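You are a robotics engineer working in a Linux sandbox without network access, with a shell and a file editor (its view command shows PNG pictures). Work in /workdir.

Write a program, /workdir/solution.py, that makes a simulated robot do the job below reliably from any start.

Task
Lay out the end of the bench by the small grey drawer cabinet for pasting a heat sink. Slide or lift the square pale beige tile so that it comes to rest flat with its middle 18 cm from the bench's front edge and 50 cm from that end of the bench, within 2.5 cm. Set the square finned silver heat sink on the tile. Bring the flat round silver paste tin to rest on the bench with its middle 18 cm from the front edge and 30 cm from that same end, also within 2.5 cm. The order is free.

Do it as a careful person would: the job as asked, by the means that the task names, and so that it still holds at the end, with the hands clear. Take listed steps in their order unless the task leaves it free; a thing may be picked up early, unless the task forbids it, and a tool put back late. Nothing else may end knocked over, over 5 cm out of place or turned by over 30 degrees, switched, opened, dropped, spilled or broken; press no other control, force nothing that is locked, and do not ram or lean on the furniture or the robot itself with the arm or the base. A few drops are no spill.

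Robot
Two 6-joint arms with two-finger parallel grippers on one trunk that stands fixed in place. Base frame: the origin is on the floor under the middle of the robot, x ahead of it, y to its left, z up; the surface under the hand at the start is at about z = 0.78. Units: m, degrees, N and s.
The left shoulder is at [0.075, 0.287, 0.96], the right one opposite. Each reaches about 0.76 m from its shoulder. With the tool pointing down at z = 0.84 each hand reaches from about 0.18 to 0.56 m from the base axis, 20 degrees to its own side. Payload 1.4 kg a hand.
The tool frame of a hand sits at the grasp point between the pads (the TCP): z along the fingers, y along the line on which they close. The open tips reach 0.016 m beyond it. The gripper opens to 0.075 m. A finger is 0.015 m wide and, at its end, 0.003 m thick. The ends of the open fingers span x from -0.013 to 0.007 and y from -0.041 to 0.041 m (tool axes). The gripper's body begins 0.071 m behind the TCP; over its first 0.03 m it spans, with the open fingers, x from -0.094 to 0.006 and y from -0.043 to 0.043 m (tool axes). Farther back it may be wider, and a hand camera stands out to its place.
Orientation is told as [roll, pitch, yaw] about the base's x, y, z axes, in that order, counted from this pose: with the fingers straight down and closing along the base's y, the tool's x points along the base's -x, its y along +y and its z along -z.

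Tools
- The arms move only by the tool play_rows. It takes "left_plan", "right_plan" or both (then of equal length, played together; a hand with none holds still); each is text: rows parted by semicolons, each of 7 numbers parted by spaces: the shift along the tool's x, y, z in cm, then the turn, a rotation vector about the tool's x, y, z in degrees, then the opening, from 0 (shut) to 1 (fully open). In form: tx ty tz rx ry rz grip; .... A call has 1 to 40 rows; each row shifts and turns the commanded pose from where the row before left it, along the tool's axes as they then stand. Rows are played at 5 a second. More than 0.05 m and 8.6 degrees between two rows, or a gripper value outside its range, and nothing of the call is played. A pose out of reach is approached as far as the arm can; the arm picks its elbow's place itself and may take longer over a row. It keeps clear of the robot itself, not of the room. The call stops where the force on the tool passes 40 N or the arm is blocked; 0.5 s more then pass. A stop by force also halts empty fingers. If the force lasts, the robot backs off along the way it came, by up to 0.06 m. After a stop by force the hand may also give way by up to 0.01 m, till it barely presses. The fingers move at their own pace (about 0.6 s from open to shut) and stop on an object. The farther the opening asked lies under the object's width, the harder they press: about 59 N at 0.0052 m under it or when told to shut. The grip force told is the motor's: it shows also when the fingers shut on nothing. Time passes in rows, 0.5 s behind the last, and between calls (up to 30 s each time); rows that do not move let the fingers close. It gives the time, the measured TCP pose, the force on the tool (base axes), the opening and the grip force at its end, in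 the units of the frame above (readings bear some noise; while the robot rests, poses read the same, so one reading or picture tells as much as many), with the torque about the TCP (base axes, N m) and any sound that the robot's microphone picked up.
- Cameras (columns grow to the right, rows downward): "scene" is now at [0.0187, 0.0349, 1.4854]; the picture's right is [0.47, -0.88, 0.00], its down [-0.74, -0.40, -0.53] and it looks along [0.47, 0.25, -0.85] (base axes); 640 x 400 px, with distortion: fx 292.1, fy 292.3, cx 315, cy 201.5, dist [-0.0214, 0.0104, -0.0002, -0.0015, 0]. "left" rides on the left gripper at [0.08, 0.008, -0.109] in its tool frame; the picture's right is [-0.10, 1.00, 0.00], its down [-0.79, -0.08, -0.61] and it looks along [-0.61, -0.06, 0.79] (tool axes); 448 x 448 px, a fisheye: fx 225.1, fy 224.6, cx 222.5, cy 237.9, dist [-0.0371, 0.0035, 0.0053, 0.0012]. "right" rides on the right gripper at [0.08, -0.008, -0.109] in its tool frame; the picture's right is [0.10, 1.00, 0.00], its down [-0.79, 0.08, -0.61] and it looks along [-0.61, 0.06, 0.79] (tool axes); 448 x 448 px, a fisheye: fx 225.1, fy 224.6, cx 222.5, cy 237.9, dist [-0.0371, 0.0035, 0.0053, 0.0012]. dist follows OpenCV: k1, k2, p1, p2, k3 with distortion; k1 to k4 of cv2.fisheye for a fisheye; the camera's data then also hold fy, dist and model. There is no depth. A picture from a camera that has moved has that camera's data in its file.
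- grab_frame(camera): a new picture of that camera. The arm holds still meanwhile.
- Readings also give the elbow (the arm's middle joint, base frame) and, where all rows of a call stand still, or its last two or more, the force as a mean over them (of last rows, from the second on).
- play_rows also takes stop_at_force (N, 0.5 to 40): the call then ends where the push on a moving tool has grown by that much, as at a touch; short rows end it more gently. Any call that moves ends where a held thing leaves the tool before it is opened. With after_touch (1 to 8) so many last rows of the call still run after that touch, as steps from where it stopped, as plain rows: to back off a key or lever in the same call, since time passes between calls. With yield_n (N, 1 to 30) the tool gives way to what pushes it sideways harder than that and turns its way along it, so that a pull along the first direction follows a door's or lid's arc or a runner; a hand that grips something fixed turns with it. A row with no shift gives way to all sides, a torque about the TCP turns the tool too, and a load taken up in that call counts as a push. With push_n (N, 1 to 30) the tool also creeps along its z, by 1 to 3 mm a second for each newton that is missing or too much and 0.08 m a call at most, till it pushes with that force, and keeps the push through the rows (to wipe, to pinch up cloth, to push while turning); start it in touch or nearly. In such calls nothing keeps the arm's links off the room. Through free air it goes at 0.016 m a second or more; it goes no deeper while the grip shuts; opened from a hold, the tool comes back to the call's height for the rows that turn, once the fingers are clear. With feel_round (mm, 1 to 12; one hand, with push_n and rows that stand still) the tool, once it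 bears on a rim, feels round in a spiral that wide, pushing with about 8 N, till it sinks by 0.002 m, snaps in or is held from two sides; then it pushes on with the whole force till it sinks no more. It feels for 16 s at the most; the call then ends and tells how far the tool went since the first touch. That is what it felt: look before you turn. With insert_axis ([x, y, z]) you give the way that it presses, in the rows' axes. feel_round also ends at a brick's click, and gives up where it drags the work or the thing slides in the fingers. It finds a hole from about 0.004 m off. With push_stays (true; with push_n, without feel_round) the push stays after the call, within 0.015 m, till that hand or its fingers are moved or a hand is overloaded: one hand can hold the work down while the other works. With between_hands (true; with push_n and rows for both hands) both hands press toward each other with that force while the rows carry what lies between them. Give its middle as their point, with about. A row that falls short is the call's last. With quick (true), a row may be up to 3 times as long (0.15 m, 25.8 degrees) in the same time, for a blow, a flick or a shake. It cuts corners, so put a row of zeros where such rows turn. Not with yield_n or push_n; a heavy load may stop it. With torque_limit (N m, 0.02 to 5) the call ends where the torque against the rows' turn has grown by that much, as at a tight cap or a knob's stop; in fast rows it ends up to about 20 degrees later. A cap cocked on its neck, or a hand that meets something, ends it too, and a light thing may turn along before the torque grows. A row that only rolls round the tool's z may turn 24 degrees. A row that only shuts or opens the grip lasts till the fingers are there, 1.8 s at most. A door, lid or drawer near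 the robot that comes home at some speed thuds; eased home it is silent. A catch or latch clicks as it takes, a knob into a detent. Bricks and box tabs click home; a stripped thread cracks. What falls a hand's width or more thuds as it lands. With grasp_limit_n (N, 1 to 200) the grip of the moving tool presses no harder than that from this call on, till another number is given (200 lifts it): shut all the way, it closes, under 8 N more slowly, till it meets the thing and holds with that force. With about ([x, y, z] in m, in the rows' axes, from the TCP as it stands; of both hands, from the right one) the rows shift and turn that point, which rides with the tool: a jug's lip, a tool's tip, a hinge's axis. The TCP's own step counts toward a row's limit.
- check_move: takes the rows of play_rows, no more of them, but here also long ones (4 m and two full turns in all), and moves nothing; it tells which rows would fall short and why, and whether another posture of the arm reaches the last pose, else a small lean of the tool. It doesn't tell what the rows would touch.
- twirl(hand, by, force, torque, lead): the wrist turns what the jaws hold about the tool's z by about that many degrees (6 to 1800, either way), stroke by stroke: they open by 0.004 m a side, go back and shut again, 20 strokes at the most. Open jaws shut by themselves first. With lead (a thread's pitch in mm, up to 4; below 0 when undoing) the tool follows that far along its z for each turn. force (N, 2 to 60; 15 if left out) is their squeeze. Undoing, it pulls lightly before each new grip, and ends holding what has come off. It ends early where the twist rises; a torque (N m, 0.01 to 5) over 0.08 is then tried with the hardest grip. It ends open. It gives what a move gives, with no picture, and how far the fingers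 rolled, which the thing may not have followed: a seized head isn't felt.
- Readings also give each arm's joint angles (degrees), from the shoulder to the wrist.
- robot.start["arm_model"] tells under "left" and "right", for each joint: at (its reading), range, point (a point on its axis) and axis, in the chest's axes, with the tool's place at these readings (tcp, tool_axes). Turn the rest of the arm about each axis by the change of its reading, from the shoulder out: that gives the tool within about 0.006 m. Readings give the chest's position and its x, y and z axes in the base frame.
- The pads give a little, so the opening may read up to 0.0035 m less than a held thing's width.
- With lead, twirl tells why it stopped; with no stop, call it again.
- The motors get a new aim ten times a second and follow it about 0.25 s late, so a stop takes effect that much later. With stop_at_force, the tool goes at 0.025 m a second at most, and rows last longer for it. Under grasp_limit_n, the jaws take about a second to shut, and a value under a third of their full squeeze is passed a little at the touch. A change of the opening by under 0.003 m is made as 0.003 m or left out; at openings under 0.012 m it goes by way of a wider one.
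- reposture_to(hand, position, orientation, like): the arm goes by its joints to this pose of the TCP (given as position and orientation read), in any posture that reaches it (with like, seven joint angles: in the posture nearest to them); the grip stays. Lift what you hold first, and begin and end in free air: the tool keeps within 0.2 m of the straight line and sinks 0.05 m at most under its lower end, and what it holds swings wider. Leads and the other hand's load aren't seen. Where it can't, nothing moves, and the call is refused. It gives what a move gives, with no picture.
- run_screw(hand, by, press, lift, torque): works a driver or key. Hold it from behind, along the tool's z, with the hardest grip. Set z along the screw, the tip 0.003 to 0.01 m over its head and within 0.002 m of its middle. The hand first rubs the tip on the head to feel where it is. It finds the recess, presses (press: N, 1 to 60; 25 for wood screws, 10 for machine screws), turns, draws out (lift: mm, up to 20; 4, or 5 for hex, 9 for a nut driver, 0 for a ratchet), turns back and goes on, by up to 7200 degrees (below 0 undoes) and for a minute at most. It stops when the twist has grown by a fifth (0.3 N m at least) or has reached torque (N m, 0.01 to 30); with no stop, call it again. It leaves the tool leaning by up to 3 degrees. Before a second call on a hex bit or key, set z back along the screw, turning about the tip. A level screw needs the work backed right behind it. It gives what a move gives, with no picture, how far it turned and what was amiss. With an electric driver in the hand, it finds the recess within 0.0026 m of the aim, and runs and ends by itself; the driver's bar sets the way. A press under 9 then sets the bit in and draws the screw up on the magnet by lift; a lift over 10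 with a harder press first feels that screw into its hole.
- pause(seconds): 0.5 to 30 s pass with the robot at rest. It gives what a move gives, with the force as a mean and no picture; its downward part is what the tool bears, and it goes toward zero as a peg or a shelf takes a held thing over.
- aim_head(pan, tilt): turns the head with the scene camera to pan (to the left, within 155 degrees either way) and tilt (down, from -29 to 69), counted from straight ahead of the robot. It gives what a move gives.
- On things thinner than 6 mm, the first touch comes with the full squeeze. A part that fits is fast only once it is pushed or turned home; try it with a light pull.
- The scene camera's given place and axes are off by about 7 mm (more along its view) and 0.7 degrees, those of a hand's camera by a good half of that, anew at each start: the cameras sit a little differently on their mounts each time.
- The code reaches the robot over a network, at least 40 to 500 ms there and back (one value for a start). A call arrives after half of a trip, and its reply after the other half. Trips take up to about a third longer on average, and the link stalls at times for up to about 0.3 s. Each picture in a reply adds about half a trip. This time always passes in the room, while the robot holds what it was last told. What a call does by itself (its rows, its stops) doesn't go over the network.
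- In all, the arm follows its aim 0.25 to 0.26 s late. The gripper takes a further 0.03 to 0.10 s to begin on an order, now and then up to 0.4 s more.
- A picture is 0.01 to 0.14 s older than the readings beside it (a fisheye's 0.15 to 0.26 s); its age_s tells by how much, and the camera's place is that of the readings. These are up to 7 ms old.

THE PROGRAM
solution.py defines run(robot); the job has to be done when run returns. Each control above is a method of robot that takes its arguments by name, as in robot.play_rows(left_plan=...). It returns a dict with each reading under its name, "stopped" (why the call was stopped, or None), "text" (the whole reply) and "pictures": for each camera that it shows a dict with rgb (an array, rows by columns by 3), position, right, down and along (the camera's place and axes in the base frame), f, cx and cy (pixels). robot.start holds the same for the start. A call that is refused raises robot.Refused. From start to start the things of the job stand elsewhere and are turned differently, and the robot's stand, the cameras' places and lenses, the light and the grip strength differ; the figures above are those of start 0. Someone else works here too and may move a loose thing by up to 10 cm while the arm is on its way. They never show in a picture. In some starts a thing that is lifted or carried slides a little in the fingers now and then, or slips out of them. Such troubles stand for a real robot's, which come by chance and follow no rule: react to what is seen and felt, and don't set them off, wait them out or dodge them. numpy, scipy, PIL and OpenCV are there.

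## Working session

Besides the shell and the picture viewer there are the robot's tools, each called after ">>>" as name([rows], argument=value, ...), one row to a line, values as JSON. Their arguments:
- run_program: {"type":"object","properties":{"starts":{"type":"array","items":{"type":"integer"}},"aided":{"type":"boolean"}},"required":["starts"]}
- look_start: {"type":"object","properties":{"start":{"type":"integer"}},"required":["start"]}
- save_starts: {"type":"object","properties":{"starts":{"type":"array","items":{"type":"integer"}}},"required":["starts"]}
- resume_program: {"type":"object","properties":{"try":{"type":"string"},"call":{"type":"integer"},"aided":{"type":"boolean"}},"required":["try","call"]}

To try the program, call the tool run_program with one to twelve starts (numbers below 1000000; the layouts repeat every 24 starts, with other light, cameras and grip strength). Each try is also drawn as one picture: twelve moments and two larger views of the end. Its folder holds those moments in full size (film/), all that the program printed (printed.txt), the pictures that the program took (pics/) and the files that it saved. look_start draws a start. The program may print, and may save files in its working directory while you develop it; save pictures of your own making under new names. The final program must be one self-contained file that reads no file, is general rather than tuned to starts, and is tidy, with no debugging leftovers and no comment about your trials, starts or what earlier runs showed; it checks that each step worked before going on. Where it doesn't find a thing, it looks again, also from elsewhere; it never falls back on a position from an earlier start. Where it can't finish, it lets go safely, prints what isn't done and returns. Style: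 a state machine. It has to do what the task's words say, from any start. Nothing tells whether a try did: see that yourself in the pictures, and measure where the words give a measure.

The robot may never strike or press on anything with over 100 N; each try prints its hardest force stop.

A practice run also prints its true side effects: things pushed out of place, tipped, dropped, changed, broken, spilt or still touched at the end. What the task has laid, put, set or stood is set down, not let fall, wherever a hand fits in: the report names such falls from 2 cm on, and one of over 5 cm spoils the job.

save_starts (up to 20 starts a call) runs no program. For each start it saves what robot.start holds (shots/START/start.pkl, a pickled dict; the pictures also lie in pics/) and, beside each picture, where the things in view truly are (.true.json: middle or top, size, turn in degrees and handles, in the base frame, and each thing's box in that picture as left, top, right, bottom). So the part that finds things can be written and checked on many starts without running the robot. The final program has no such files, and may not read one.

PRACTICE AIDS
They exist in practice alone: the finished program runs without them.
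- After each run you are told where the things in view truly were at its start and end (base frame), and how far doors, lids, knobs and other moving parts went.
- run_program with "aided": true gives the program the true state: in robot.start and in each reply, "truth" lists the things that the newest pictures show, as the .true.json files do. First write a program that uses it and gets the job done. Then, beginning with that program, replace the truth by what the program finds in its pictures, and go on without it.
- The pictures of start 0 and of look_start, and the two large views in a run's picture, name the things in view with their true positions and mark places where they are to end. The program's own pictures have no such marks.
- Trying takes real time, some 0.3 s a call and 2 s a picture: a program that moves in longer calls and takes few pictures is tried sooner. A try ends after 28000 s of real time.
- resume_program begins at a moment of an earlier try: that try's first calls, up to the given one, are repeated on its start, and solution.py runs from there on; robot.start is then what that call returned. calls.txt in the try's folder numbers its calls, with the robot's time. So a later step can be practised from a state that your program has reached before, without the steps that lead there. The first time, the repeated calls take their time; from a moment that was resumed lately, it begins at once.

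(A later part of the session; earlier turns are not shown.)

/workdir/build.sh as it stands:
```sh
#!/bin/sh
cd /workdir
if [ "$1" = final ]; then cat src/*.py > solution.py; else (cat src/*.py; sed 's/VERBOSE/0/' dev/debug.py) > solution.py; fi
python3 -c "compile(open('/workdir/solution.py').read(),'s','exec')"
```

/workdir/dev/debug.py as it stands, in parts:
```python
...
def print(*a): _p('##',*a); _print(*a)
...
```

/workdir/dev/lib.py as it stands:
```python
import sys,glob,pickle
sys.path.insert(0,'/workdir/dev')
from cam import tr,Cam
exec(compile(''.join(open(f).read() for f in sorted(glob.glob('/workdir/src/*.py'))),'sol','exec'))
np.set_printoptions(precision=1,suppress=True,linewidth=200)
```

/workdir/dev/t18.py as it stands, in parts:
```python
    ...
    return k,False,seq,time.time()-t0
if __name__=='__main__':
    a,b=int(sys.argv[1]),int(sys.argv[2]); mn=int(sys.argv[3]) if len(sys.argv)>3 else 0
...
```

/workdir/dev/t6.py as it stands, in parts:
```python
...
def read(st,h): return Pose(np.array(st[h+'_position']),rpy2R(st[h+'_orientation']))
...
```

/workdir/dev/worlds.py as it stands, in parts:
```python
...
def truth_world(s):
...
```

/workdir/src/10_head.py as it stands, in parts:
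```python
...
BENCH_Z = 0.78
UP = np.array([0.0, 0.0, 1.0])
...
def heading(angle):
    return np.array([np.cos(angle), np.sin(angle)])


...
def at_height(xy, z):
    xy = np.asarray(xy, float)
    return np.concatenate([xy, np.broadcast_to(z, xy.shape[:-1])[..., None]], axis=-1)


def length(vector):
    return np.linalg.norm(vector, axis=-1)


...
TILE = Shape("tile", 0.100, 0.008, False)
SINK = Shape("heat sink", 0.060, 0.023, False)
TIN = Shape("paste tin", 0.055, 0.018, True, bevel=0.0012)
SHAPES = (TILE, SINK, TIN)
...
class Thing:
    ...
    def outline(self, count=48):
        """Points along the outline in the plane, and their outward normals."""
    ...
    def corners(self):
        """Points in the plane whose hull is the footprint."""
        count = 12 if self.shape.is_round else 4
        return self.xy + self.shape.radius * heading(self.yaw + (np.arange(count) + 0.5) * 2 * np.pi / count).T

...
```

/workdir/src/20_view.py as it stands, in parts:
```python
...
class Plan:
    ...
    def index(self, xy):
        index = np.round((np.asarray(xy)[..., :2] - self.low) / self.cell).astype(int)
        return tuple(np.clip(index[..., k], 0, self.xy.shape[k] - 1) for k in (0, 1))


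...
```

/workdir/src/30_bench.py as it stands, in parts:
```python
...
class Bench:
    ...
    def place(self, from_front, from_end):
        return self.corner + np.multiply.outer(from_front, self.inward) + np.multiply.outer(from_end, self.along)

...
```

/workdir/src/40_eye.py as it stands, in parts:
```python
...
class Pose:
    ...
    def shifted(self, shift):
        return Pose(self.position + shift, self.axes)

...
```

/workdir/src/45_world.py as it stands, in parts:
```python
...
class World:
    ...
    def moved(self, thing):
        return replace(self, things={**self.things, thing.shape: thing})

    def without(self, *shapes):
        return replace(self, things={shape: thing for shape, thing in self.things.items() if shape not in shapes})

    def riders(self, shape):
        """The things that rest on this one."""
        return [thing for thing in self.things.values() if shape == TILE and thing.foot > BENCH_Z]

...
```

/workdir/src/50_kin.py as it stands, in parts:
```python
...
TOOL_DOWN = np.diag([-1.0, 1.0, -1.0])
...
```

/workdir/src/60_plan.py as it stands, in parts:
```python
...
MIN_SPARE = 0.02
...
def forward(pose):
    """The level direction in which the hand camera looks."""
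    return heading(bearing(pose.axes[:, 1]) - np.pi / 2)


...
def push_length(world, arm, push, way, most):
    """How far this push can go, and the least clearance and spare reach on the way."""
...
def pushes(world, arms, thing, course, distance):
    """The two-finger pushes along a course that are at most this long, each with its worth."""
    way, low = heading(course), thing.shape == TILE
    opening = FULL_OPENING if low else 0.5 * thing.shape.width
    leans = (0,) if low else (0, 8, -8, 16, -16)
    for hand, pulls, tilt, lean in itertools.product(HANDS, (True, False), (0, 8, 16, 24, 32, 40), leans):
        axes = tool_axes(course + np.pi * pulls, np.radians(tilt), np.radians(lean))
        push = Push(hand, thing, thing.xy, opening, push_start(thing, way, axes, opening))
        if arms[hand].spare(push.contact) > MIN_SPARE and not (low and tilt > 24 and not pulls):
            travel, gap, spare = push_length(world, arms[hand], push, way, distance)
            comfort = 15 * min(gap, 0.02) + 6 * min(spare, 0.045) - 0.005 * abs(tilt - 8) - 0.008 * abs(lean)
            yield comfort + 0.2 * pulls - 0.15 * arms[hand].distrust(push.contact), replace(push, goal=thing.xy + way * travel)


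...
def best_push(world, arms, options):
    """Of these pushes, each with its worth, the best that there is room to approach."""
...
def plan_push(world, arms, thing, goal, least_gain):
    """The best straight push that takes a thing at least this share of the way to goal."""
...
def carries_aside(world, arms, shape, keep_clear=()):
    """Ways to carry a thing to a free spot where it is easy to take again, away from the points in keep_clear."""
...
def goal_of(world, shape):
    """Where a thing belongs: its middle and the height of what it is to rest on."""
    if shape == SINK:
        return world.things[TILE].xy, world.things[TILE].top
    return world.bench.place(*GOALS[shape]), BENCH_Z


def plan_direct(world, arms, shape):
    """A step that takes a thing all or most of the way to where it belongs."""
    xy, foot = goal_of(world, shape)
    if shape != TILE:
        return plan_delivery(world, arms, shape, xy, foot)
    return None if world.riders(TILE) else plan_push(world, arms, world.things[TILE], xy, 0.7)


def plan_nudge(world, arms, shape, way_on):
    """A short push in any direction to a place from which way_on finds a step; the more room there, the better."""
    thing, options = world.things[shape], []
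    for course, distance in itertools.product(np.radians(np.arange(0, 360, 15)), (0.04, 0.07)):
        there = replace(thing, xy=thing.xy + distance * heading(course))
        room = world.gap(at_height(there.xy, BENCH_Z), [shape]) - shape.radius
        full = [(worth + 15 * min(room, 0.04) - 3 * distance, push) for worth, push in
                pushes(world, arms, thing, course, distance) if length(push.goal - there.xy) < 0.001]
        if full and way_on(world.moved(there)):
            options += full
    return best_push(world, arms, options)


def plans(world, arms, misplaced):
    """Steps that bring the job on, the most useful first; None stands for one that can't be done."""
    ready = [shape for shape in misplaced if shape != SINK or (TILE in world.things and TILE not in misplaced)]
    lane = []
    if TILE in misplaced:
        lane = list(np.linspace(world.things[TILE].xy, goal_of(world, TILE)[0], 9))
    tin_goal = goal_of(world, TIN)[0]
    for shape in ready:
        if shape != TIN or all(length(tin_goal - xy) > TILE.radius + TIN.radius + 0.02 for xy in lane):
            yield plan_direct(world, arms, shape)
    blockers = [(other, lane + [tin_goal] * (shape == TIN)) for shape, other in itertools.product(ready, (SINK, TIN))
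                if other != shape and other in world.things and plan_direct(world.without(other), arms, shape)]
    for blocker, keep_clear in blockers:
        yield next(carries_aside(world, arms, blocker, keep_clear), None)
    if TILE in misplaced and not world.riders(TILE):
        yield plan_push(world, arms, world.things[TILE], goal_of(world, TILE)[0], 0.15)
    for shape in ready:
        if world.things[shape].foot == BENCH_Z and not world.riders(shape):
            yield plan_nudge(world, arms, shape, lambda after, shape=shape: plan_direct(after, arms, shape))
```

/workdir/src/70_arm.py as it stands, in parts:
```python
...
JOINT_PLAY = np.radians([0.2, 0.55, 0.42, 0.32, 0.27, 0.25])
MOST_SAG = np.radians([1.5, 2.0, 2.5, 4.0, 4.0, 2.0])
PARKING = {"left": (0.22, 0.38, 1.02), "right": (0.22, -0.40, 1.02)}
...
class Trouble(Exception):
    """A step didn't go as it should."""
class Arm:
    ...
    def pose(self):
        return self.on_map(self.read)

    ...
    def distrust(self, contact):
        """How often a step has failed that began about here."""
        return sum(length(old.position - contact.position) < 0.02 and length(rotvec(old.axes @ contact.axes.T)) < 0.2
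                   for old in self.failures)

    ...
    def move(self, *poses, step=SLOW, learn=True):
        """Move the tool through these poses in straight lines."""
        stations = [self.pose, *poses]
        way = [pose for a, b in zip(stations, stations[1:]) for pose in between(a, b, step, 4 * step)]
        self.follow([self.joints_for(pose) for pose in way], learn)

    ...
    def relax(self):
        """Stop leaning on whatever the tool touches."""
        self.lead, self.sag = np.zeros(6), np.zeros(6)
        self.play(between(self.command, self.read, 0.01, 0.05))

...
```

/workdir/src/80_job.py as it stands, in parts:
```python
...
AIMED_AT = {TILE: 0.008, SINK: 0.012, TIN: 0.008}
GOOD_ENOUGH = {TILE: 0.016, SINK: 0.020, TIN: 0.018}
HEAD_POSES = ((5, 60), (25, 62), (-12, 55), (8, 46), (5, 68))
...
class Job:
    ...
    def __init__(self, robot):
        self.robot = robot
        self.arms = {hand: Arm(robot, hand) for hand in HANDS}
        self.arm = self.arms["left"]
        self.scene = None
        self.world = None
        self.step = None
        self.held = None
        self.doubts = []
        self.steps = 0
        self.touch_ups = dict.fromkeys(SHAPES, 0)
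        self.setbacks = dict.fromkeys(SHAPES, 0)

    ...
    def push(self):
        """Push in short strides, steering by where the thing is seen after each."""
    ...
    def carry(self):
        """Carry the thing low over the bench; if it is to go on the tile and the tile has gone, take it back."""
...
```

```bash
cd /workdir/dev && time python3 t18.py 0 24 | cut -c1-150
```

```text
0  P:tileR t32 C:sinkL t44 h13 C: tinL t48 h13 2s
1  P:tileR t8 C:sinkR t35 h13 C: tinL t20 h13 2s
2  P:tileR t24 C:sinkL t44 h13 C: tinL t30 h13 1s
3  P:tileR t8 C:sinkL t35 h13 C: tinL t10 h13 1s
4  P:tileR t24 C:sinkL t44 h13 C: tinL t20 h13 1s
5  P:tileR t16 C:sinkL t40 h13 C: tinL t20 h13 1s
6  P:tileR t-0 C:sinkL t44 h28 C: tinL t30 h13 1s
7  P:tileR t24 C:sinkL t44 h28 C: tinL t30 h13 1s
8  P:tileR t8 C:sinkL t35 h13[0.08, 0.32] C:sinkR t20 h28 C: tinL t40 h13 3s
9  P:tileR t8 C:sinkL t44 h13 C: tinL t44 h13 1s
10  P:tileR t32 C:sinkL t44 h13 C: tinL t30 h13 1s
11  P:tileR t8 C:sinkL t44 h13 C: tinL t40 h13 1s
12  P:tileR t8 C:sinkR t40 h13 C: tinL t20 h13 2s
13  P:tileR t24 C:sinkL t44 h13 C: tinL t30 h13 1s
14  P:tileR t16 C:sinkL t44 h28 C: tinL t30 h13 1s
15  P:tileR t8 C:sinkL t44 h13 C: tinL t20 h13 1s
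16  P:tileR t16 C:sinkL t44 h13 C: tinL t44 h13 1s
17  P:tileR t40[0.13, 0.47] P:tileR t8 C:sinkL t40 h13[0.08, 0.32] C:sinkR t20 h28 C: tinL t44 h13 3s
18  P:tileR t-0 C:sinkL t44 h13 C: tinL t35 h13 1s
19  P:tileR t32 C:sinkL t44 h13 C: tinL t20 h13 1s
20  P:tileR t-0 C:sinkL t44 h13 C: tinL t30 h13 1s
21  P:tileR t32 C:sinkL t44 h13 C: tinL t44 h13 1s
22  P:tileR t24 C:sinkL t44 h13 C: tinL t20 h13 1s
23  P:tileR t24 C:sinkL t44 h13 C: tinL t40 h13 1s
24 of 24
real	0m19.300s
user	0m37.392s
sys	0m0.617s
```

```bash
cd /workdir && python3 - <<'E'
def sub(path, old, new):
    s=open(path).read(); assert s.count(old)==1,(path,old,s.count(old)); open(path,'w').write(s.replace(old,new))
P='src/60_plan.py'; J='src/80_job.py'
sub(P,'''    """The two-finger pushes along a course that are at most this long, each with its worth."""
''','''    """The two-finger pushes along a course that are at most this long, each with its worth.

    Pulling shows the thing best, but slanted fingers ride up in a pull; upright ones hide what they push ahead.
    """
''')
sub(P,'''        if arms[hand].spare(push.contact) > MIN_SPARE and not (low and tilt > 24 and not pulls):
            travel, gap, spare = push_length(world, arms[hand], push, way, distance)
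            comfort = 15 * min(gap, 0.02) + 6 * min(spare, 0.045) - 0.005 * abs(tilt - 8) - 0.008 * abs(lean)
            yield comfort + 0.2 * pulls - 0.15 * arms[hand].distrust(push.contact), replace(push, goal=thing.xy + way * travel)
''','''        if arms[hand].spare(push.contact) > MIN_SPARE and (pulls or tilt >= 24):
            travel, gap, spare = push_length(world, arms[hand], push, way, distance)
            worth = np.interp(tilt, (0, 8, 32, 40), (0.16, 0.2, 0.05, -0.3)) if pulls else 0.005 * (24 - tilt)
            worth += 15 * min(gap, 0.02) + 6 * min(spare, 0.045) - 0.008 * abs(lean)
            yield worth - 0.15 * arms[hand].distrust(push.contact), replace(push, goal=thing.xy + way * travel)
''')
sub(J,'''        arm = self.arm
        if arm.spare(contact.shifted(UP * 0.01)) < 0.5 * MIN_SPARE:
            raise Trouble("the fingers have ridden up")
        arm.relax()
        arm.move(arm.pose.shifted(UP * 0.005), contact.shifted(UP * 0.01))
        arm.move(contact)
''','''        arm, sag_in_push = self.arm, self.arm.sag
        if arm.spare(contact.shifted(UP * 0.01)) < 0.5 * MIN_SPARE:
            raise Trouble("the fingers have ridden up")
        arm.relax()
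        arm.move(arm.pose.shifted(UP * 0.005), contact.shifted(UP * 0.01))
        arm.move(contact)
        arm.sag = sag_in_push
''')
sub(J,'GOOD_ENOUGH = {TILE: 0.016, SINK: 0.020, TIN: 0.018}','GOOD_ENOUGH = {TILE: 0.014, SINK: 0.018, TIN: 0.016}')
sub('src/70_arm.py','[1.5, 2.0, 2.5, 4.0, 4.0, 2.0]','[1.5, 2.0, 2.5, 5.0, 5.0, 2.0]')
E
./build.sh; cd dev; python3 t18.py 0 24 | grep -v "P:tileR t[-0-9]* C" | cut -c1-150;  python3 t18.py 24 120 7 | cut -c1-220
```

```text
24 of 24
33 FAIL ( tin>[0.39, 0.22]) P:tileR t8 C:sinkL t44 h13 STUCK {'tile': [0.18, 0.5], 'sink': [0.18, 0.5], ' tin': [0.39, 0.217]} 5s
113 FAIL (tile>[0.23, 0.28]) P:tileL t40[0.26, 0.33] C:sinkL t40 h13[0.08, 0.17] C:sinkL t10 h13[0.14, 0.14] C:sinkL t10 h13[0.08, 0.17] C:sinkL t10 h13[0.14, 0.14] C:sinkL t10 h13[0.08, 0.17] C:sinkL t10 h13[0.14, 0.14]
94 of 96
```

```bash
cd /workdir && python3 - <<'E'
def sub(path, old, new):
    s=open(path).read(); assert s.count(old)==1,(path,old,s.count(old)); open(path,'w').write(s.replace(old,new))
P='src/60_plan.py'
s=open(P).read()
i=s.index('def plans(')
open(P,'w').write(s[:i]+'''def plans(world, arms, misplaced):
    """Steps that bring the job on, the most useful first; None stands for one that can't be done."""
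    lane = list(np.linspace(world.things[TILE].xy, goal_of(world, TILE)[0], 9)) if TILE in misplaced else []
    tin_goal = goal_of(world, TIN)[0]
    waits = {TILE: False, SINK: TILE in misplaced or TILE not in world.things,
             TIN: any(length(tin_goal - xy) < TILE.radius + TIN.radius + 0.02 for xy in lane)}
    ready = [shape for shape in misplaced if not waits[shape]]
    for shape in ready:
        yield plan_direct(world, arms, shape)
    for shape, other in itertools.product(ready, (SINK, TIN)):
        if other != shape and other in world.things and plan_direct(world.without(other), arms, shape):
            yield next(carries_aside(world, arms, other, lane + [tin_goal] * (shape == TIN)), None)
    if TILE in misplaced and not world.riders(TILE):
        yield plan_push(world, arms, world.things[TILE], goal_of(world, TILE)[0], 0.15)
    for shape in ready:
        if world.things[shape].foot == BENCH_Z and not world.riders(shape):
            yield plan_nudge(world, arms, shape, lambda after, shape=shape: plan_direct(after, arms, shape))
''')
E
./build.sh; cd dev; python3 t18.py 17 18 | cut -c1-150;  python3 t18.py 113 114 | cut -c1-220; time python3 t18.py 120 360 7 | cut -c1-250
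```

```text
17  P:tileR t40[0.13, 0.47] P:tileR t24 C:sinkL t40 h13[0.08, 0.32] C:sinkR t20 h28 C: tinL t44 h13 4s
1 of 1
113 FAIL (tile>[0.23, 0.28]) P:tileL t40[0.26, 0.33] STUCK {'tile': [0.258, 0.334], 'sink': [0.251, 0.039], ' tin': [0.29, 0.199]} 1s
0 of 1
143 FAIL ( tin>[0.36, 0.22]) P:tileR t24 C:sinkL t44 h13 STUCK {'tile': [0.18, 0.5], 'sink': [0.18, 0.5], ' tin': [0.365, 0.224]} 6s
153 FAIL ( tin>[0.37, 0.2]) P:tileR t8 C:sinkL t44 h13 STUCK {'tile': [0.18, 0.5], 'sink': [0.18, 0.5], ' tin': [0.375, 0.199]} 6s
209  ( tin>[0.3, 0.27]) P:tileL t40[0.23, 0.42] C: tinL t44 h13 P:tileR t40[0.21, 0.51] P:tileR t24[0.19, 0.49] P:tileR t16 C:sinkL t40 h13[0.08, 0.35] C:sinkR t20 h28 4s
249 FAIL ( tin>[0.41, 0.21]) P:tileR t8 C:sinkL t44 h13 STUCK {'tile': [0.18, 0.5], 'sink': [0.18, 0.5], ' tin': [0.407, 0.214]} 5s
287 FAIL ( tin>[0.37, 0.21]) P:tileR t24 C:sinkL t44 h13 STUCK {'tile': [0.18, 0.5], 'sink': [0.18, 0.5], ' tin': [0.366, 0.211]} 6s
236 of 240
real	3m41.135s
user	7m12.628s
sys	0m5.542s
```

```bash
cd /workdir/dev && cat worlds.py | head -40; cat > t23.py <<'E'
from worlds import *
import time, multiprocessing as mp
def sim(a):
    s,u,ww,yaw=a; w,L=truth_world(s); t0=time.time()
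    n=replace(w.things[TILE],xy=w.bench.place(u,ww),yaw=yaw)
    pts=at_height(np.vstack([n.outline()[0],n.corners()]),BENCH_Z+.002)
    if w.gap(pts,[TILE]).min()<.004 or w.gap(at_height(n.xy,BENCH_Z),[TILE])<0.05: return a,None,0
    w=w.moved(n); seq=[]
    for k in range(8):
        mis=[x for x in SHAPES if length(w.things[x].xy-goal_of(w,x)[0])>.01]
        if TILE not in mis: return a,seq,time.time()-t0
        j=next(filter(None,plans(w,L,mis)),None)
        if j is None: return a,seq+['X'],time.time()-t0
        g=replace(j.thing,xy=j.goal) if isinstance(j,Push) else j.goal
        e=Rotation.from_matrix(j.contact.axes@TOOL_DOWN).as_euler('yxz',degrees=True)
        pull=isinstance(j,Push) and forward(j.contact)@(g.xy-j.thing.xy)<0
        seq.append(j.hand[0].upper()+('' if not isinstance(j,Push) else '<' if pull else '>')+'%.0f'%abs(e[0]) if j.thing.shape==TILE else j.thing.shape.name[-3:][0])
        w=w.moved(g)
    return a,seq+['X'],time.time()-t0
if __name__=='__main__':
    s=int(sys.argv[1]); yaw=float(sys.argv[2])
    W=np.arange(.2,.63,.06); U=np.arange(.06,.31,.04)
    with mp.Pool() as p: R=p.map(sim,[(s,u,w,yaw) for u in U for w in W],1)
    print('     '+''.join('%-19.2f'%w for w in W))
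    for i,u in enumerate(U): print('%.2f '%u+''.join('%-19s'%('-' if r[1] is None else ','.join(r[1])[-18:]) for r in R[i*len(W):(i+1)*len(W)]))
    print('max time %.0f'%max(r[2] for r in R))
E
python3 t23.py 17 0.0
```

```text
from lib import *
import json,types
def truth_world(s):
    T={}
    for c in ['scene','left','right']:
        for t in json.load(open(f'/workdir/shots/{s}/pics/000_{c}.true.json'))['things']: T[t['name']]=t
    T=tr({'truth':list(T.values())}); st=pickle.load(open(f'/workdir/shots/{s}/start.pkl','rb'))
    fx=T['bench']['centre'][0]-0.644; ey=T['bench']['centre'][1]+1.37
    bench=Bench(np.array([fx,ey]),np.array([1.,0]),np.array([0,-1.]),(0.313,0.165))
    c0,low,dist=pickle.load(open('/workdir/dev/clutter.pkl','rb'))
    cl=Clutter.__new__(Clutter); lo=low-c0+bench.corner; cl.plan=Plan(lo,lo+(np.array(dist.shape)-0.5)*0.004,0.004); cl.distance=dist
    th={sh:Thing(sh,np.array(T[n]['centre'][:2]),np.radians(T[n]['yaw'])) for n,sh in (('tile',TILE),('sink',SINK),('tin',TIN))}
    return World(bench,th,cl),{h:Arm(types.SimpleNamespace(start=st,check_move=lambda **k:{'text':''},Refused=KeyError),h) for h in HANDS}
def ang(p):
    e=Rotation.from_matrix(p.axes@TOOL_DOWN).as_euler('yxz',degrees=True); return 'yaw %.0f tilt %.0f lean %.0f'%(e[2],-e[0],e[1])
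def desc(w,L,j):
    if j is None: return 'NONE'
    g=j.goal if isinstance(j,Push) else j.goal.xy
    return f"{type(j).__name__} {j.thing.shape.name} {j.hand} {ang(j.contact)} clr {clearance(w,L[j.hand],[j.contact],j.opening,[j.thing.shape])[0]*1e3:.0f} sp {L[j.hand].spare(j.contact)*1e3:.0f} ->{np.round(w.bench.measure(g),2).tolist()}"+('' if isinstance(j,Push) else f" h{(j.route[0].foot-j.thing.foot)*1e3:.0f}")
     0.20               0.26               0.32               0.38               0.44               0.50               0.56               0.62               
0.06 L>40               R<16               R<8                R>24               R>24               R>24               R>24               R>24               
0.10 L>40               R<32               R<16               R<8                R>24               R>24               R>24               R>24               
0.14 L>40,R<8           L>40,R<8           R<32               R<16               R<8                R>24               R>24               R>24               
0.18 L>40,R<24          L>40,R<24          R<40               R<32               R<24                                  R<8                R<8                
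0.22 -                  -                  R<40,R>24          R<40               R<32               t,R<32,R<8         R<24               R<32               
0.26 -                  -                  -                  -                  -                  -                  R<32               R<40               
0.30 -                  -                  -                  -                  -                  -                  -                  -                  
max time 1
```

```bash
cd /workdir && python3 - <<'E'
P='src/60_plan.py'
s=open(P).read()
i=s.index('def plan_nudge(')
open(P,'w').write(s[:i]+'''def plan_nudge(world, arms, shape):
    """A short push in any direction to a place from which there is a direct step; the more room there, the better."""
    thing, options = world.things[shape], []
    for course, distance in itertools.product(np.radians(np.arange(0, 360, 15)), (0.04, 0.07)):
        there = replace(thing, xy=thing.xy + distance * heading(course))
        room = world.gap(at_height(there.xy, BENCH_Z), [shape]) - shape.radius
        full = [(worth + 15 * min(room, 0.04) - 3 * distance, push) for worth, push in
                pushes(world, arms, thing, course, distance) if length(push.goal - there.xy) < 0.001]
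        if full and plan_direct(world.moved(there), arms, shape):
            options += full
    return best_push(world, arms, options)


def plan_prelude(world, arms, shape):
    """A push that isn't a dead end, for a thing that no one step takes to where it belongs."""
    thing, goal = world.things[shape], goal_of(world, shape)[0]
    if thing.foot > BENCH_Z or world.riders(shape):
        return None
    if shape == TILE and (push := plan_push(world, arms, thing, goal, 0.15)):
        there = replace(thing, xy=push.goal)
        if plan_push(world.moved(there), arms, there, goal, 0.3):
            return push
    return plan_nudge(world, arms, shape)


def plans(world, arms, misplaced):
    """Steps that bring the job on, the most useful first; None stands for one that can't be done."""
    lane = list(np.linspace(world.things[TILE].xy, goal_of(world, TILE)[0], 9)) if TILE in misplaced else []
    tin_goal = goal_of(world, TIN)[0]
    waits = {TILE: False, SINK: TILE in misplaced or TILE not in world.things,
             TIN: any(length(tin_goal - xy) < TILE.radius + TIN.radius + 0.02 for xy in lane)}
    ready = [shape for shape in misplaced if not waits[shape]]
    for plan in (plan_direct, plan_prelude):
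        for shape in ready:
            yield plan(world, arms, shape)
        for shape, blocker in itertools.product(ready, (SINK, TIN)):
            if blocker != shape and blocker in world.things and plan(world.without(blocker), arms, shape):
                yield next(carries_aside(world, arms, blocker, lane + [tin_goal] * (shape == TIN)), None)
''')
E
./build.sh; cd dev; python3 t18.py 113 114 | cut -c1-220; sed -i 's/W=np.arange(.2,.63,.06); U=np.arange(.06,.31,.04)/W=np.arange(.22,.5,.04); U=np.arange(.19,.28,.02)/' t23.py; python3 t23.py 17 0.0;  python3 t23.py 17 0.6; python3 t23.py 8 0.3
```

```text
113  (tile>[0.23, 0.28]) P:tileL t40[0.16, 0.28] P:tileR t40 C:sinkL t40 h13[0.08, 0.32] C:sinkR t20 h28 C: tinL t44 h13 4s
1 of 1
     0.22               0.26               0.30               0.34               0.38               0.42               0.46               0.50               
0.19 L>40,R<40,R>24     L<32,L>40,R<16     L<32,L>40,R<16     R<40               R<32               R<32               R<24               R<24               
0.21 -                  L<32,L>40,R<16     L<40,L>40,R<24     R<40,R>24          R<40               R<32               R<32               R<32               
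0.23 -                  -                  L<40,L>40,R<16     R<40,R>24          R<40               t,t,t,t,t,t,t,t,X  t,R>40,R<40        t,R<32,R<24        
0.25 -                  -                  X                  X                  -                  -                  -                  -                  
0.27 -                  -                  X                  -                  -                  -                  -                  -                  
max time 14
     0.22               0.26               0.30               0.34               0.38               0.42               0.46               0.50               
0.19 L>32,R<40,R<8      L>40,R<40          R<40,R>24          R<40               R<32               R<32               R<24               R<24               
0.21 -                  L>40,R<40,R<8      L>40,R<40          R<40               R<32               R<32               R<40               R<32               
0.23 -                  L<40,L>40,R<24     L<40,R<40          R<40,R<40          R<40               -                  -                  t,R<32,R<32        
0.25 -                  -                  X                  X                  -                  -                  -                  -                  
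0.27 -                  -                  X                  -                  -                  -                  -                  -                  
max time 2
     0.22               0.26               0.30               0.34               0.38               0.42               0.46               0.50               
0.19 -                  -                  L>40,t,R<40,R<24   t,R<40             R<32               R<32               R<24               R<32               
0.21 -                  -                  -                  -                  R<40               R<32               R<32               t,R<32,R<8         
0.23 -                  -                  -                  -                  R<40               -                  t,X                t,R<32,R<24        
0.25 -                  -                  -                  -                  -                  -                  -                  -                  
0.27 -                  -                  -                  -                  -                  -                  -                  -                  
max time 2
```

```bash
cd /workdir && python3 - <<'E'
def sub(path, old, new):
    s=open(path).read(); assert s.count(old)==1,(path,old,s.count(old)); open(path,'w').write(s.replace(old,new))
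P='src/60_plan.py'
sub(P,'''                yield next(carries_aside(world, arms, blocker, lane + [tin_goal] * (shape == TIN)), None)
''','''                for carry in carries_aside(world, arms, blocker, lane + [tin_goal] * (shape == TIN)):
                    yield carry if plan(world.moved(carry.goal), arms, shape) else None
''')
E
./build.sh; cd dev; python3 t23.py 17 0.0 | sed -n 4p; python3 t18.py 24 120 7 | cut -c1-220
```

```text
0.23 -                  -                  L<40,L>40,R<16     R<40,R>24          R<40               t,t,t,t,t,t,t,t,X  t,R>40,R<40        t,R<32,R<24        
33 FAIL ( tin>[0.39, 0.22]) P:tileR t8 C:sinkL t44 h13 STUCK {'tile': [0.18, 0.5], 'sink': [0.18, 0.5], ' tin': [0.39, 0.217]} 7s
95 of 96
```

>>> run_program(starts=[37,41,43,44,45,46,47], aided=true)

```text
start 37: the program ran to its end; ended at 205 s after 134 calls; force stops 0; side effects: none; picture: runs/021_start37/film.png
truly, at the start (base frame, m): ceramic tile middle [0.377, 0.073, 0.784], turned 172.0 degrees; repair bench middle [0.934, -1.06, 0.39], turned 180.0 degrees; spare heat sink middle [0.508, 0.258, 0.791], turned 166.0 degrees; thermal paste tin middle [0.511, 0.155, 0.789], turned 70.0 degrees; top left small parts cabinet drawer middle [0.655, 0.22, 1.028], slid to 0.0 (shut 0.0, open 0.125); second left small parts cabinet drawer middle [0.655, 0.22, 0.955], slid to 0.0 (shut 0.0, open 0.125); third left small parts cabinet drawer middle [0.655, 0.22, 0.882], slid to 0.0 (shut 0.0, open 0.125); job card middle [0.625, -0.11, 0.78], turned -99.0 degrees; bottom left small parts cabinet drawer middle [0.655, 0.22, 0.809], slid to 0.0 (shut 0.0, open 0.125); grey block battery middle [0.605, -0.288, 0.803], turned -172.0 degrees
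truly, at the end (base frame, m): ceramic tile middle [0.471, -0.196, 0.784], turned 164.0 degrees; repair bench middle [0.934, -1.06, 0.39], turned 180.0 degrees; spare heat sink middle [0.472, -0.196, 0.799], turned 137.0 degrees; thermal paste tin middle [0.472, 0.002, 0.789], turned 70.0 degrees
truly, parts that move: top left small parts cabinet drawer slides from 0 (shut) to 125 (open) mm: 0 at the start, 0 to 0 on the way, 0 at the end; second left small parts cabinet drawer slides from 0 (shut) to 125 (open) mm: 0 at the start, 0 to 0 on the way, 0 at the end; third left small parts cabinet drawer slides from 0 (shut) to 125 (open) mm: 0 at the start, 0 to 0 on the way, 0 at the end; bottom left small parts cabinet drawer slides from 0 (shut) to 125 (open) mm: 0 at the start, 0 to 0 on the way, 0 at the end; third second small parts cabinet drawer slides from 0 (shut) to 125 (open) mm: 0 at the start, 0 to 0 on the way, 0 at the end; bottom second small parts cabinet drawer slides from 0 (shut) to 125 (open) mm: 0 at the start, 0 to 0 on the way, 0 at the end; second second small parts cabinet drawer slides from 0 (shut) to 125 (open) mm: 0 at the start, 0 to 0 on the way, 0 at the end; cooling fan rotor turns from 0 (shut) to 360 (open) degrees: -0 at the start, -0 to -0 on the way, -0 at the end
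Trouble in approach: the tile seems to have been moved
RESULT tile 6 tin 8 sink 1 z799 steps 6

start 41: the program ran to its end; ended at 255 s after 135 calls; force stops 0; side effects: none; picture: runs/021_start41/film.png
truly, at the start (base frame, m): ceramic tile middle [0.547, -0.015, 0.784], turned -180.0 degrees; repair bench middle [0.984, -1.06, 0.39], turned 180.0 degrees; spare heat sink middle [0.591, 0.271, 0.791], turned -160.0 degrees; thermal paste tin middle [0.63, 0.111, 0.789], turned -170.0 degrees; second left small parts cabinet drawer middle [0.705, 0.22, 0.955], slid to 0.0 (shut 0.0, open 0.125); top left small parts cabinet drawer middle [0.705, 0.22, 1.028], slid to 0.0 (shut 0.0, open 0.125); third left small parts cabinet drawer middle [0.705, 0.22, 0.882], slid to 0.0 (shut 0.0, open 0.125); bottom left small parts cabinet drawer middle [0.705, 0.22, 0.809], slid to 0.0 (shut 0.0, open 0.125); job card middle [0.675, -0.11, 0.78], turned -99.0 degrees; grey block battery middle [0.655, -0.288, 0.803], turned -172.0 degrees
truly, at the end (base frame, m): ceramic tile middle [0.521, -0.196, 0.784], turned -172.0 degrees; repair bench middle [0.984, -1.06, 0.39], turned 180.0 degrees; spare heat sink middle [0.523, -0.196, 0.799], turned -172.0 degrees; thermal paste tin middle [0.522, 0.011, 0.789], turned -171.0 degrees
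truly, parts that move: second left small parts cabinet drawer slides from 0 (shut) to 125 (open) mm: 0 at the start, 0 to 0 on the way, 0 at the end; top left small parts cabinet drawer slides from 0 (shut) to 125 (open) mm: 0 at the start, 0 to 0 on the way, 0 at the end; third left small parts cabinet drawer slides from 0 (shut) to 125 (open) mm: 0 at the start, 0 to 0 on the way, 0 at the end; bottom left small parts cabinet drawer slides from 0 (shut) to 125 (open) mm: 0 at the start, 0 to 0 on the way, 0 at the end; third second small parts cabinet drawer slides from 0 (shut) to 125 (open) mm: 0 at the start, 0 to 0 on the way, 0 at the end; bottom second small parts cabinet drawer slides from 0 (shut) to 125 (open) mm: 0 at the start, 0 to 0 on the way, 0 at the end; second second small parts cabinet drawer slides from 0 (shut) to 125 (open) mm: 0 at the start, 0 to 0 on the way, 0 at the end; top second small parts cabinet drawer slides from 0 (shut) to 125 (open) mm: 0 at the start, 0 to 0 on the way, 0 at the end
RESULT tile 6 tin 2 sink 2 z799 steps 5

start 43: the program ran to its end; ended at 191 s after 119 calls; force stops 0; side effects: none; picture: runs/021_start43/film.png
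truly, at the start (base frame, m): ceramic tile middle [0.403, 0.063, 0.784], turned 123.0 degrees; repair bench middle [0.934, -1.06, 0.39], turned -180.0 degrees; spare heat sink middle [0.559, 0.215, 0.791], turned 96.0 degrees; thermal paste tin middle [0.524, 0.074, 0.789], turned 106.0 degrees; second left small parts cabinet drawer middle [0.655, 0.22, 0.955], slid to 0.0 (shut 0.0, open 0.125); top left small parts cabinet drawer middle [0.655, 0.22, 1.028], slid to 0.0 (shut 0.0, open 0.125); third left small parts cabinet drawer middle [0.655, 0.22, 0.882], slid to 0.0 (shut 0.0, open 0.125); bottom left small parts cabinet drawer middle [0.655, 0.22, 0.809], slid to 0.0 (shut 0.0, open 0.125); job card middle [0.625, -0.11, 0.78], turned -99.0 degrees; grey block battery middle [0.605, -0.288, 0.803], turned -172.0 degrees; second second small parts cabinet drawer middle [0.752, 0.22, 0.955], slid to 0.0 (shut 0.0, open 0.125); top second small parts cabinet drawer middle [0.752, 0.22, 1.028], slid to 0.0 (shut 0.0, open 0.125); third second small parts cabinet drawer middle [0.752, 0.22, 0.882], slid to 0.0 (shut 0.0, open 0.125); button board middle [0.68, -0.22, 0.786], turned -163.0 degrees; bottom second small parts cabinet drawer middle [0.752, 0.22, 0.809], slid to 0.0 (shut 0.0, open 0.125); purple block battery middle [0.668, -0.338, 0.803], turned 142.0 degrees
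truly, at the end (base frame, m): ceramic tile middle [0.468, -0.2, 0.784], turned 134.0 degrees; repair bench middle [0.934, -1.06, 0.39], turned -180.0 degrees; spare heat sink middle [0.469, -0.203, 0.799], turned 42.0 degrees; thermal paste tin middle [0.478, 0.006, 0.789], turned 118.0 degrees
truly, parts that move: second left small parts cabinet drawer slides from 0 (shut) to 125 (open) mm: 0 at the start, 0 to 0 on the way, 0 at the end; top left small parts cabinet drawer slides from 0 (shut) to 125 (open) mm: 0 at the start, 0 to 0 on the way, 0 at the end; third left small parts cabinet drawer slides from 0 (shut) to 125 (open) mm: 0 at the start, 0 to 0 on the way, 0 at the end; bottom left small parts cabinet drawer slides from 0 (shut) to 125 (open) mm: 0 at the start, 0 to 0 on the way, 0 at the end; second second small parts cabinet drawer slides from 0 (shut) to 125 (open) mm: 0 at the start, 0 to 0 on the way, 0 at the end; top second small parts cabinet drawer slides from 0 (shut) to 125 (open) mm: 0 at the start, 0 to 0 on the way, 0 at the end; third second small parts cabinet drawer slides from 0 (shut) to 125 (open) mm: 0 at the start, 0 to 0 on the way, 0 at the end; bottom second small parts cabinet drawer slides from 0 (shut) to 125 (open) mm: 0 at the start, 0 to 0 on the way, 0 at the end
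RESULT tile 10 tin 9 sink 3 z799 steps 4

start 44: the program ran to its end; ended at 153 s after 88 calls; force stops 0; side effects: none; picture: runs/021_start44/film.png
truly, at the start (base frame, m): ceramic tile middle [0.341, -0.004, 0.784], turned 92.0 degrees; repair bench middle [0.934, -1.01, 0.39], turned 180.0 degrees; spare heat sink middle [0.508, 0.323, 0.791], turned -180.0 degrees; thermal paste tin middle [0.53, 0.214, 0.789], turned -179.0 degrees; second left small parts cabinet drawer middle [0.655, 0.27, 0.955], slid to 0.0 (shut 0.0, open 0.125); top left small parts cabinet drawer middle [0.655, 0.27, 1.028], slid to 0.0 (shut 0.0, open 0.125); third left small parts cabinet drawer middle [0.655, 0.27, 0.882], slid to 0.0 (shut 0.0, open 0.125); bottom left small parts cabinet drawer middle [0.655, 0.27, 0.809], slid to 0.0 (shut 0.0, open 0.125); second second small parts cabinet drawer middle [0.752, 0.27, 0.955], slid to 0.0 (shut 0.0, open 0.125); job card middle [0.625, -0.06, 0.78], turned -99.0 degrees; top second small parts cabinet drawer middle [0.752, 0.27, 1.028], slid to 0.0 (shut 0.0, open 0.125); third second small parts cabinet drawer middle [0.752, 0.27, 0.882], slid to 0.0 (shut 0.0, open 0.125); grey block battery middle [0.605, -0.238, 0.803], turned -172.0 degrees; bottom second small parts cabinet drawer middle [0.752, 0.27, 0.809], slid to 0.0 (shut 0.0, open 0.125)
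truly, at the end (base frame, m): ceramic tile middle [0.471, -0.132, 0.784], turned 90.0 degrees; repair bench middle [0.934, -1.01, 0.39], turned 180.0 degrees; spare heat sink middle [0.477, -0.137, 0.799], turned 151.0 degrees; thermal paste tin middle [0.462, 0.06, 0.789], turned -177.0 degrees
truly, parts that move: second left small parts cabinet drawer slides from 0 (shut) to 125 (open) mm: 0 at the start, 0 to 0 on the way, 0 at the end; top left small parts cabinet drawer slides from 0 (shut) to 125 (open) mm: 0 at the start, 0 to 0 on the way, 0 at the end; third left small parts cabinet drawer slides from 0 (shut) to 125 (open) mm: 0 at the start, 0 to 0 on the way, 0 at the end; bottom left small parts cabinet drawer slides from 0 (shut) to 125 (open) mm: 0 at the start, 0 to 0 on the way, 0 at the end; second second small parts cabinet drawer slides from 0 (shut) to 125 (open) mm: 0 at the start, 0 to 0 on the way, 0 at the end; top second small parts cabinet drawer slides from 0 (shut) to 125 (open) mm: 0 at the start, 0 to 0 on the way, 0 at the end; third second small parts cabinet drawer slides from 0 (shut) to 125 (open) mm: 0 at the start, 0 to 0 on the way, 0 at the end; bottom second small parts cabinet drawer slides from 0 (shut) to 125 (open) mm: 0 at the start, 0 to 0 on the way, 0 at the end
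Trouble in approach: the heat sink seems to have been moved
RESULT tile 8 tin 8 sink 8 z799 steps 4

start 45: the program ran to its end; ended at 142 s after 89 calls; force stops 0; side effects: none; picture: runs/021_start45/film.png
truly, at the start (base frame, m): ceramic tile middle [0.465, 0.022, 0.784], turned -68.0 degrees; repair bench middle [0.934, -1.06, 0.39], turned 180.0 degrees; spare heat sink middle [0.471, 0.265, 0.791], turned 95.0 degrees; thermal paste tin middle [0.582, 0.112, 0.789], turned 155.0 degrees; job card middle [0.625, -0.11, 0.78], turned -99.0 degrees; top left small parts cabinet drawer middle [0.655, 0.22, 1.028], slid to 0.0 (shut 0.0, open 0.125); second left small parts cabinet drawer middle [0.655, 0.22, 0.955], slid to 0.0 (shut 0.0, open 0.125); grey block battery middle [0.605, -0.288, 0.803], turned -172.0 degrees; third left small parts cabinet drawer middle [0.655, 0.22, 0.882], slid to 0.0 (shut 0.0, open 0.125); bottom left small parts cabinet drawer middle [0.655, 0.22, 0.809], slid to 0.0 (shut 0.0, open 0.125); button board middle [0.68, -0.22, 0.786], turned -163.0 degrees
truly, at the end (base frame, m): ceramic tile middle [0.463, -0.178, 0.784], turned -52.0 degrees; repair bench middle [0.934, -1.06, 0.39], turned 180.0 degrees; spare heat sink middle [0.464, -0.183, 0.799], turned 42.0 degrees; thermal paste tin middle [0.461, 0.011, 0.789], turned 155.0 degrees
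truly, parts that move: top left small parts cabinet drawer slides from 0 (shut) to 125 (open) mm: 0 at the start, 0 to 0 on the way, 0 at the end; second left small parts cabinet drawer slides from 0 (shut) to 125 (open) mm: 0 at the start, 0 to 0 on the way, 0 at the end; third left small parts cabinet drawer slides from 0 (shut) to 125 (open) mm: 0 at the start, 0 to 0 on the way, 0 at the end; bottom left small parts cabinet drawer slides from 0 (shut) to 125 (open) mm: 0 at the start, 0 to 0 on the way, 0 at the end; third second small parts cabinet drawer slides from 0 (shut) to 125 (open) mm: 0 at the start, 0 to 0 on the way, 0 at the end; bottom second small parts cabinet drawer slides from 0 (shut) to 125 (open) mm: 0 at the start, 0 to 0 on the way, 0 at the end; second second small parts cabinet drawer slides from 0 (shut) to 125 (open) mm: 0 at the start, 0 to 0 on the way, 0 at the end; top second small parts cabinet drawer slides from 0 (shut) to 125 (open) mm: 0 at the start, 0 to 0 on the way, 0 at the end
RESULT tile 14 tin 9 sink 5 z799 steps 3

start 46: the program ran to its end; ended at 283 s after 165 calls; force stops 0; side effects: none; picture: runs/021_start46/film.png
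truly, at the start (base frame, m): ceramic tile middle [0.37, 0.07, 0.784], turned -137.0 degrees; repair bench middle [0.934, -1.01, 0.39], turned 180.0 degrees; spare heat sink middle [0.531, 0.291, 0.791], turned 116.0 degrees; thermal paste tin middle [0.492, 0.183, 0.789], turned 116.0 degrees; second left small parts cabinet drawer middle [0.655, 0.27, 0.955], slid to 0.0 (shut 0.0, open 0.125); top left small parts cabinet drawer middle [0.655, 0.27, 1.028], slid to 0.0 (shut 0.0, open 0.125); third left small parts cabinet drawer middle [0.655, 0.27, 0.882], slid to 0.0 (shut 0.0, open 0.125); bottom left small parts cabinet drawer middle [0.655, 0.27, 0.809], slid to 0.0 (shut 0.0, open 0.125); job card middle [0.625, -0.06, 0.78], turned -99.0 degrees; grey block battery middle [0.605, -0.238, 0.803], turned -172.0 degrees; second second small parts cabinet drawer middle [0.752, 0.27, 0.955], slid to 0.0 (shut 0.0, open 0.125); top second small parts cabinet drawer middle [0.752, 0.27, 1.028], slid to 0.0 (shut 0.0, open 0.125); third second small parts cabinet drawer middle [0.752, 0.27, 0.882], slid to 0.0 (shut 0.0, open 0.125)
truly, at the end (base frame, m): ceramic tile middle [0.468, -0.138, 0.784], turned -147.0 degrees; repair bench middle [0.934, -1.01, 0.39], turned 180.0 degrees; spare heat sink middle [0.468, -0.138, 0.799], turned 31.0 degrees; thermal paste tin middle [0.472, 0.061, 0.789], turned 116.0 degrees; top left small parts cabinet drawer middle [0.655, 0.27, 1.028], slid to 0.0 (shut 0.0, open 0.125)
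truly, parts that move: second left small parts cabinet drawer slides from 0 (shut) to 125 (open) mm: 0 at the start, 0 to 0 on the way, 0 at the end; top left small parts cabinet drawer slides from 0 (shut) to 125 (open) mm: 0 at the start, 0 to 0 on the way, 0 at the end; third left small parts cabinet drawer slides from 0 (shut) to 125 (open) mm: 0 at the start, 0 to 0 on the way, 0 at the end; bottom left small parts cabinet drawer slides from 0 (shut) to 125 (open) mm: 0 at the start, 0 to 0 on the way, 0 at the end; second second small parts cabinet drawer slides from 0 (shut) to 125 (open) mm: 0 at the start, 0 to 0 on the way, 0 at the end; top second small parts cabinet drawer slides from 0 (shut) to 125 (open) mm: 0 at the start, 0 to 0 on the way, 0 at the end; third second small parts cabinet drawer slides from 0 (shut) to 125 (open) mm: 0 at the start, 0 to 0 on the way, 0 at the end; bottom second small parts cabinet drawer slides from 0 (shut) to 125 (open) mm: 0 at the start, 0 to 0 on the way, 0 at the end
Trouble in approach: the tile seems to have been moved
Trouble in approach: the tile isn't where it was
Trouble in carry: stopped in row 3 (right hand): the held thing left the tool; the commanded pose is now the measured one
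RESULT tile 3 tin 2 sink 0 z799 steps 8

start 47: the program ran to its end; ended at 187 s after 124 calls; force stops 0; side effects: none; picture: runs/021_start47/film.png
truly, at the start (base frame, m): ceramic tile middle [0.426, 0.018, 0.784], turned 20.0 degrees; repair bench middle [0.934, -1.06, 0.39], turned 180.0 degrees; spare heat sink middle [0.484, 0.248, 0.791], turned 90.0 degrees; thermal paste tin middle [0.573, 0.095, 0.789], turned 34.0 degrees; top left small parts cabinet drawer middle [0.655, 0.22, 1.028], slid to 0.0 (shut 0.0, open 0.125); second left small parts cabinet drawer middle [0.655, 0.22, 0.955], slid to 0.0 (shut 0.0, open 0.125); third left small parts cabinet drawer middle [0.655, 0.22, 0.882], slid to 0.0 (shut 0.0, open 0.125); bottom left small parts cabinet drawer middle [0.655, 0.22, 0.809], slid to 0.0 (shut 0.0, open 0.125); job card middle [0.625, -0.11, 0.78], turned -99.0 degrees; grey block battery middle [0.605, -0.288, 0.803], turned -172.0 degrees
truly, at the end (base frame, m): ceramic tile middle [0.468, -0.183, 0.784], turned 10.0 degrees; repair bench middle [0.934, -1.06, 0.39], turned 180.0 degrees; spare heat sink middle [0.468, -0.187, 0.799], turned 30.0 degrees; thermal paste tin middle [0.472, 0.01, 0.789], turned 34.0 degrees
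truly, parts that move: top left small parts cabinet drawer slides from 0 (shut) to 125 (open) mm: 0 at the start, 0 to 0 on the way, 0 at the end; second left small parts cabinet drawer slides from 0 (shut) to 125 (open) mm: 0 at the start, 0 to 0 on the way, 0 at the end; third left small parts cabinet drawer slides from 0 (shut) to 125 (open) mm: 0 at the start, 0 to 0 on the way, 0 at the end; bottom left small parts cabinet drawer slides from 0 (shut) to 125 (open) mm: 0 at the start, 0 to 0 on the way, 0 at the end; third second small parts cabinet drawer slides from 0 (shut) to 125 (open) mm: 0 at the start, 0 to 0 on the way, 0 at the end; bottom second small parts cabinet drawer slides from 0 (shut) to 125 (open) mm: 0 at the start, 0 to 0 on the way, 0 at the end; second second small parts cabinet drawer slides from 0 (shut) to 125 (open) mm: 0 at the start, 0 to 0 on the way, 0 at the end; top second small parts cabinet drawer slides from 0 (shut) to 125 (open) mm: 0 at the start, 0 to 0 on the way, 0 at the end
Trouble in approach: the heat sink seems to have been moved
RESULT tile 7 tin 2 sink 4 z799 steps 5
```

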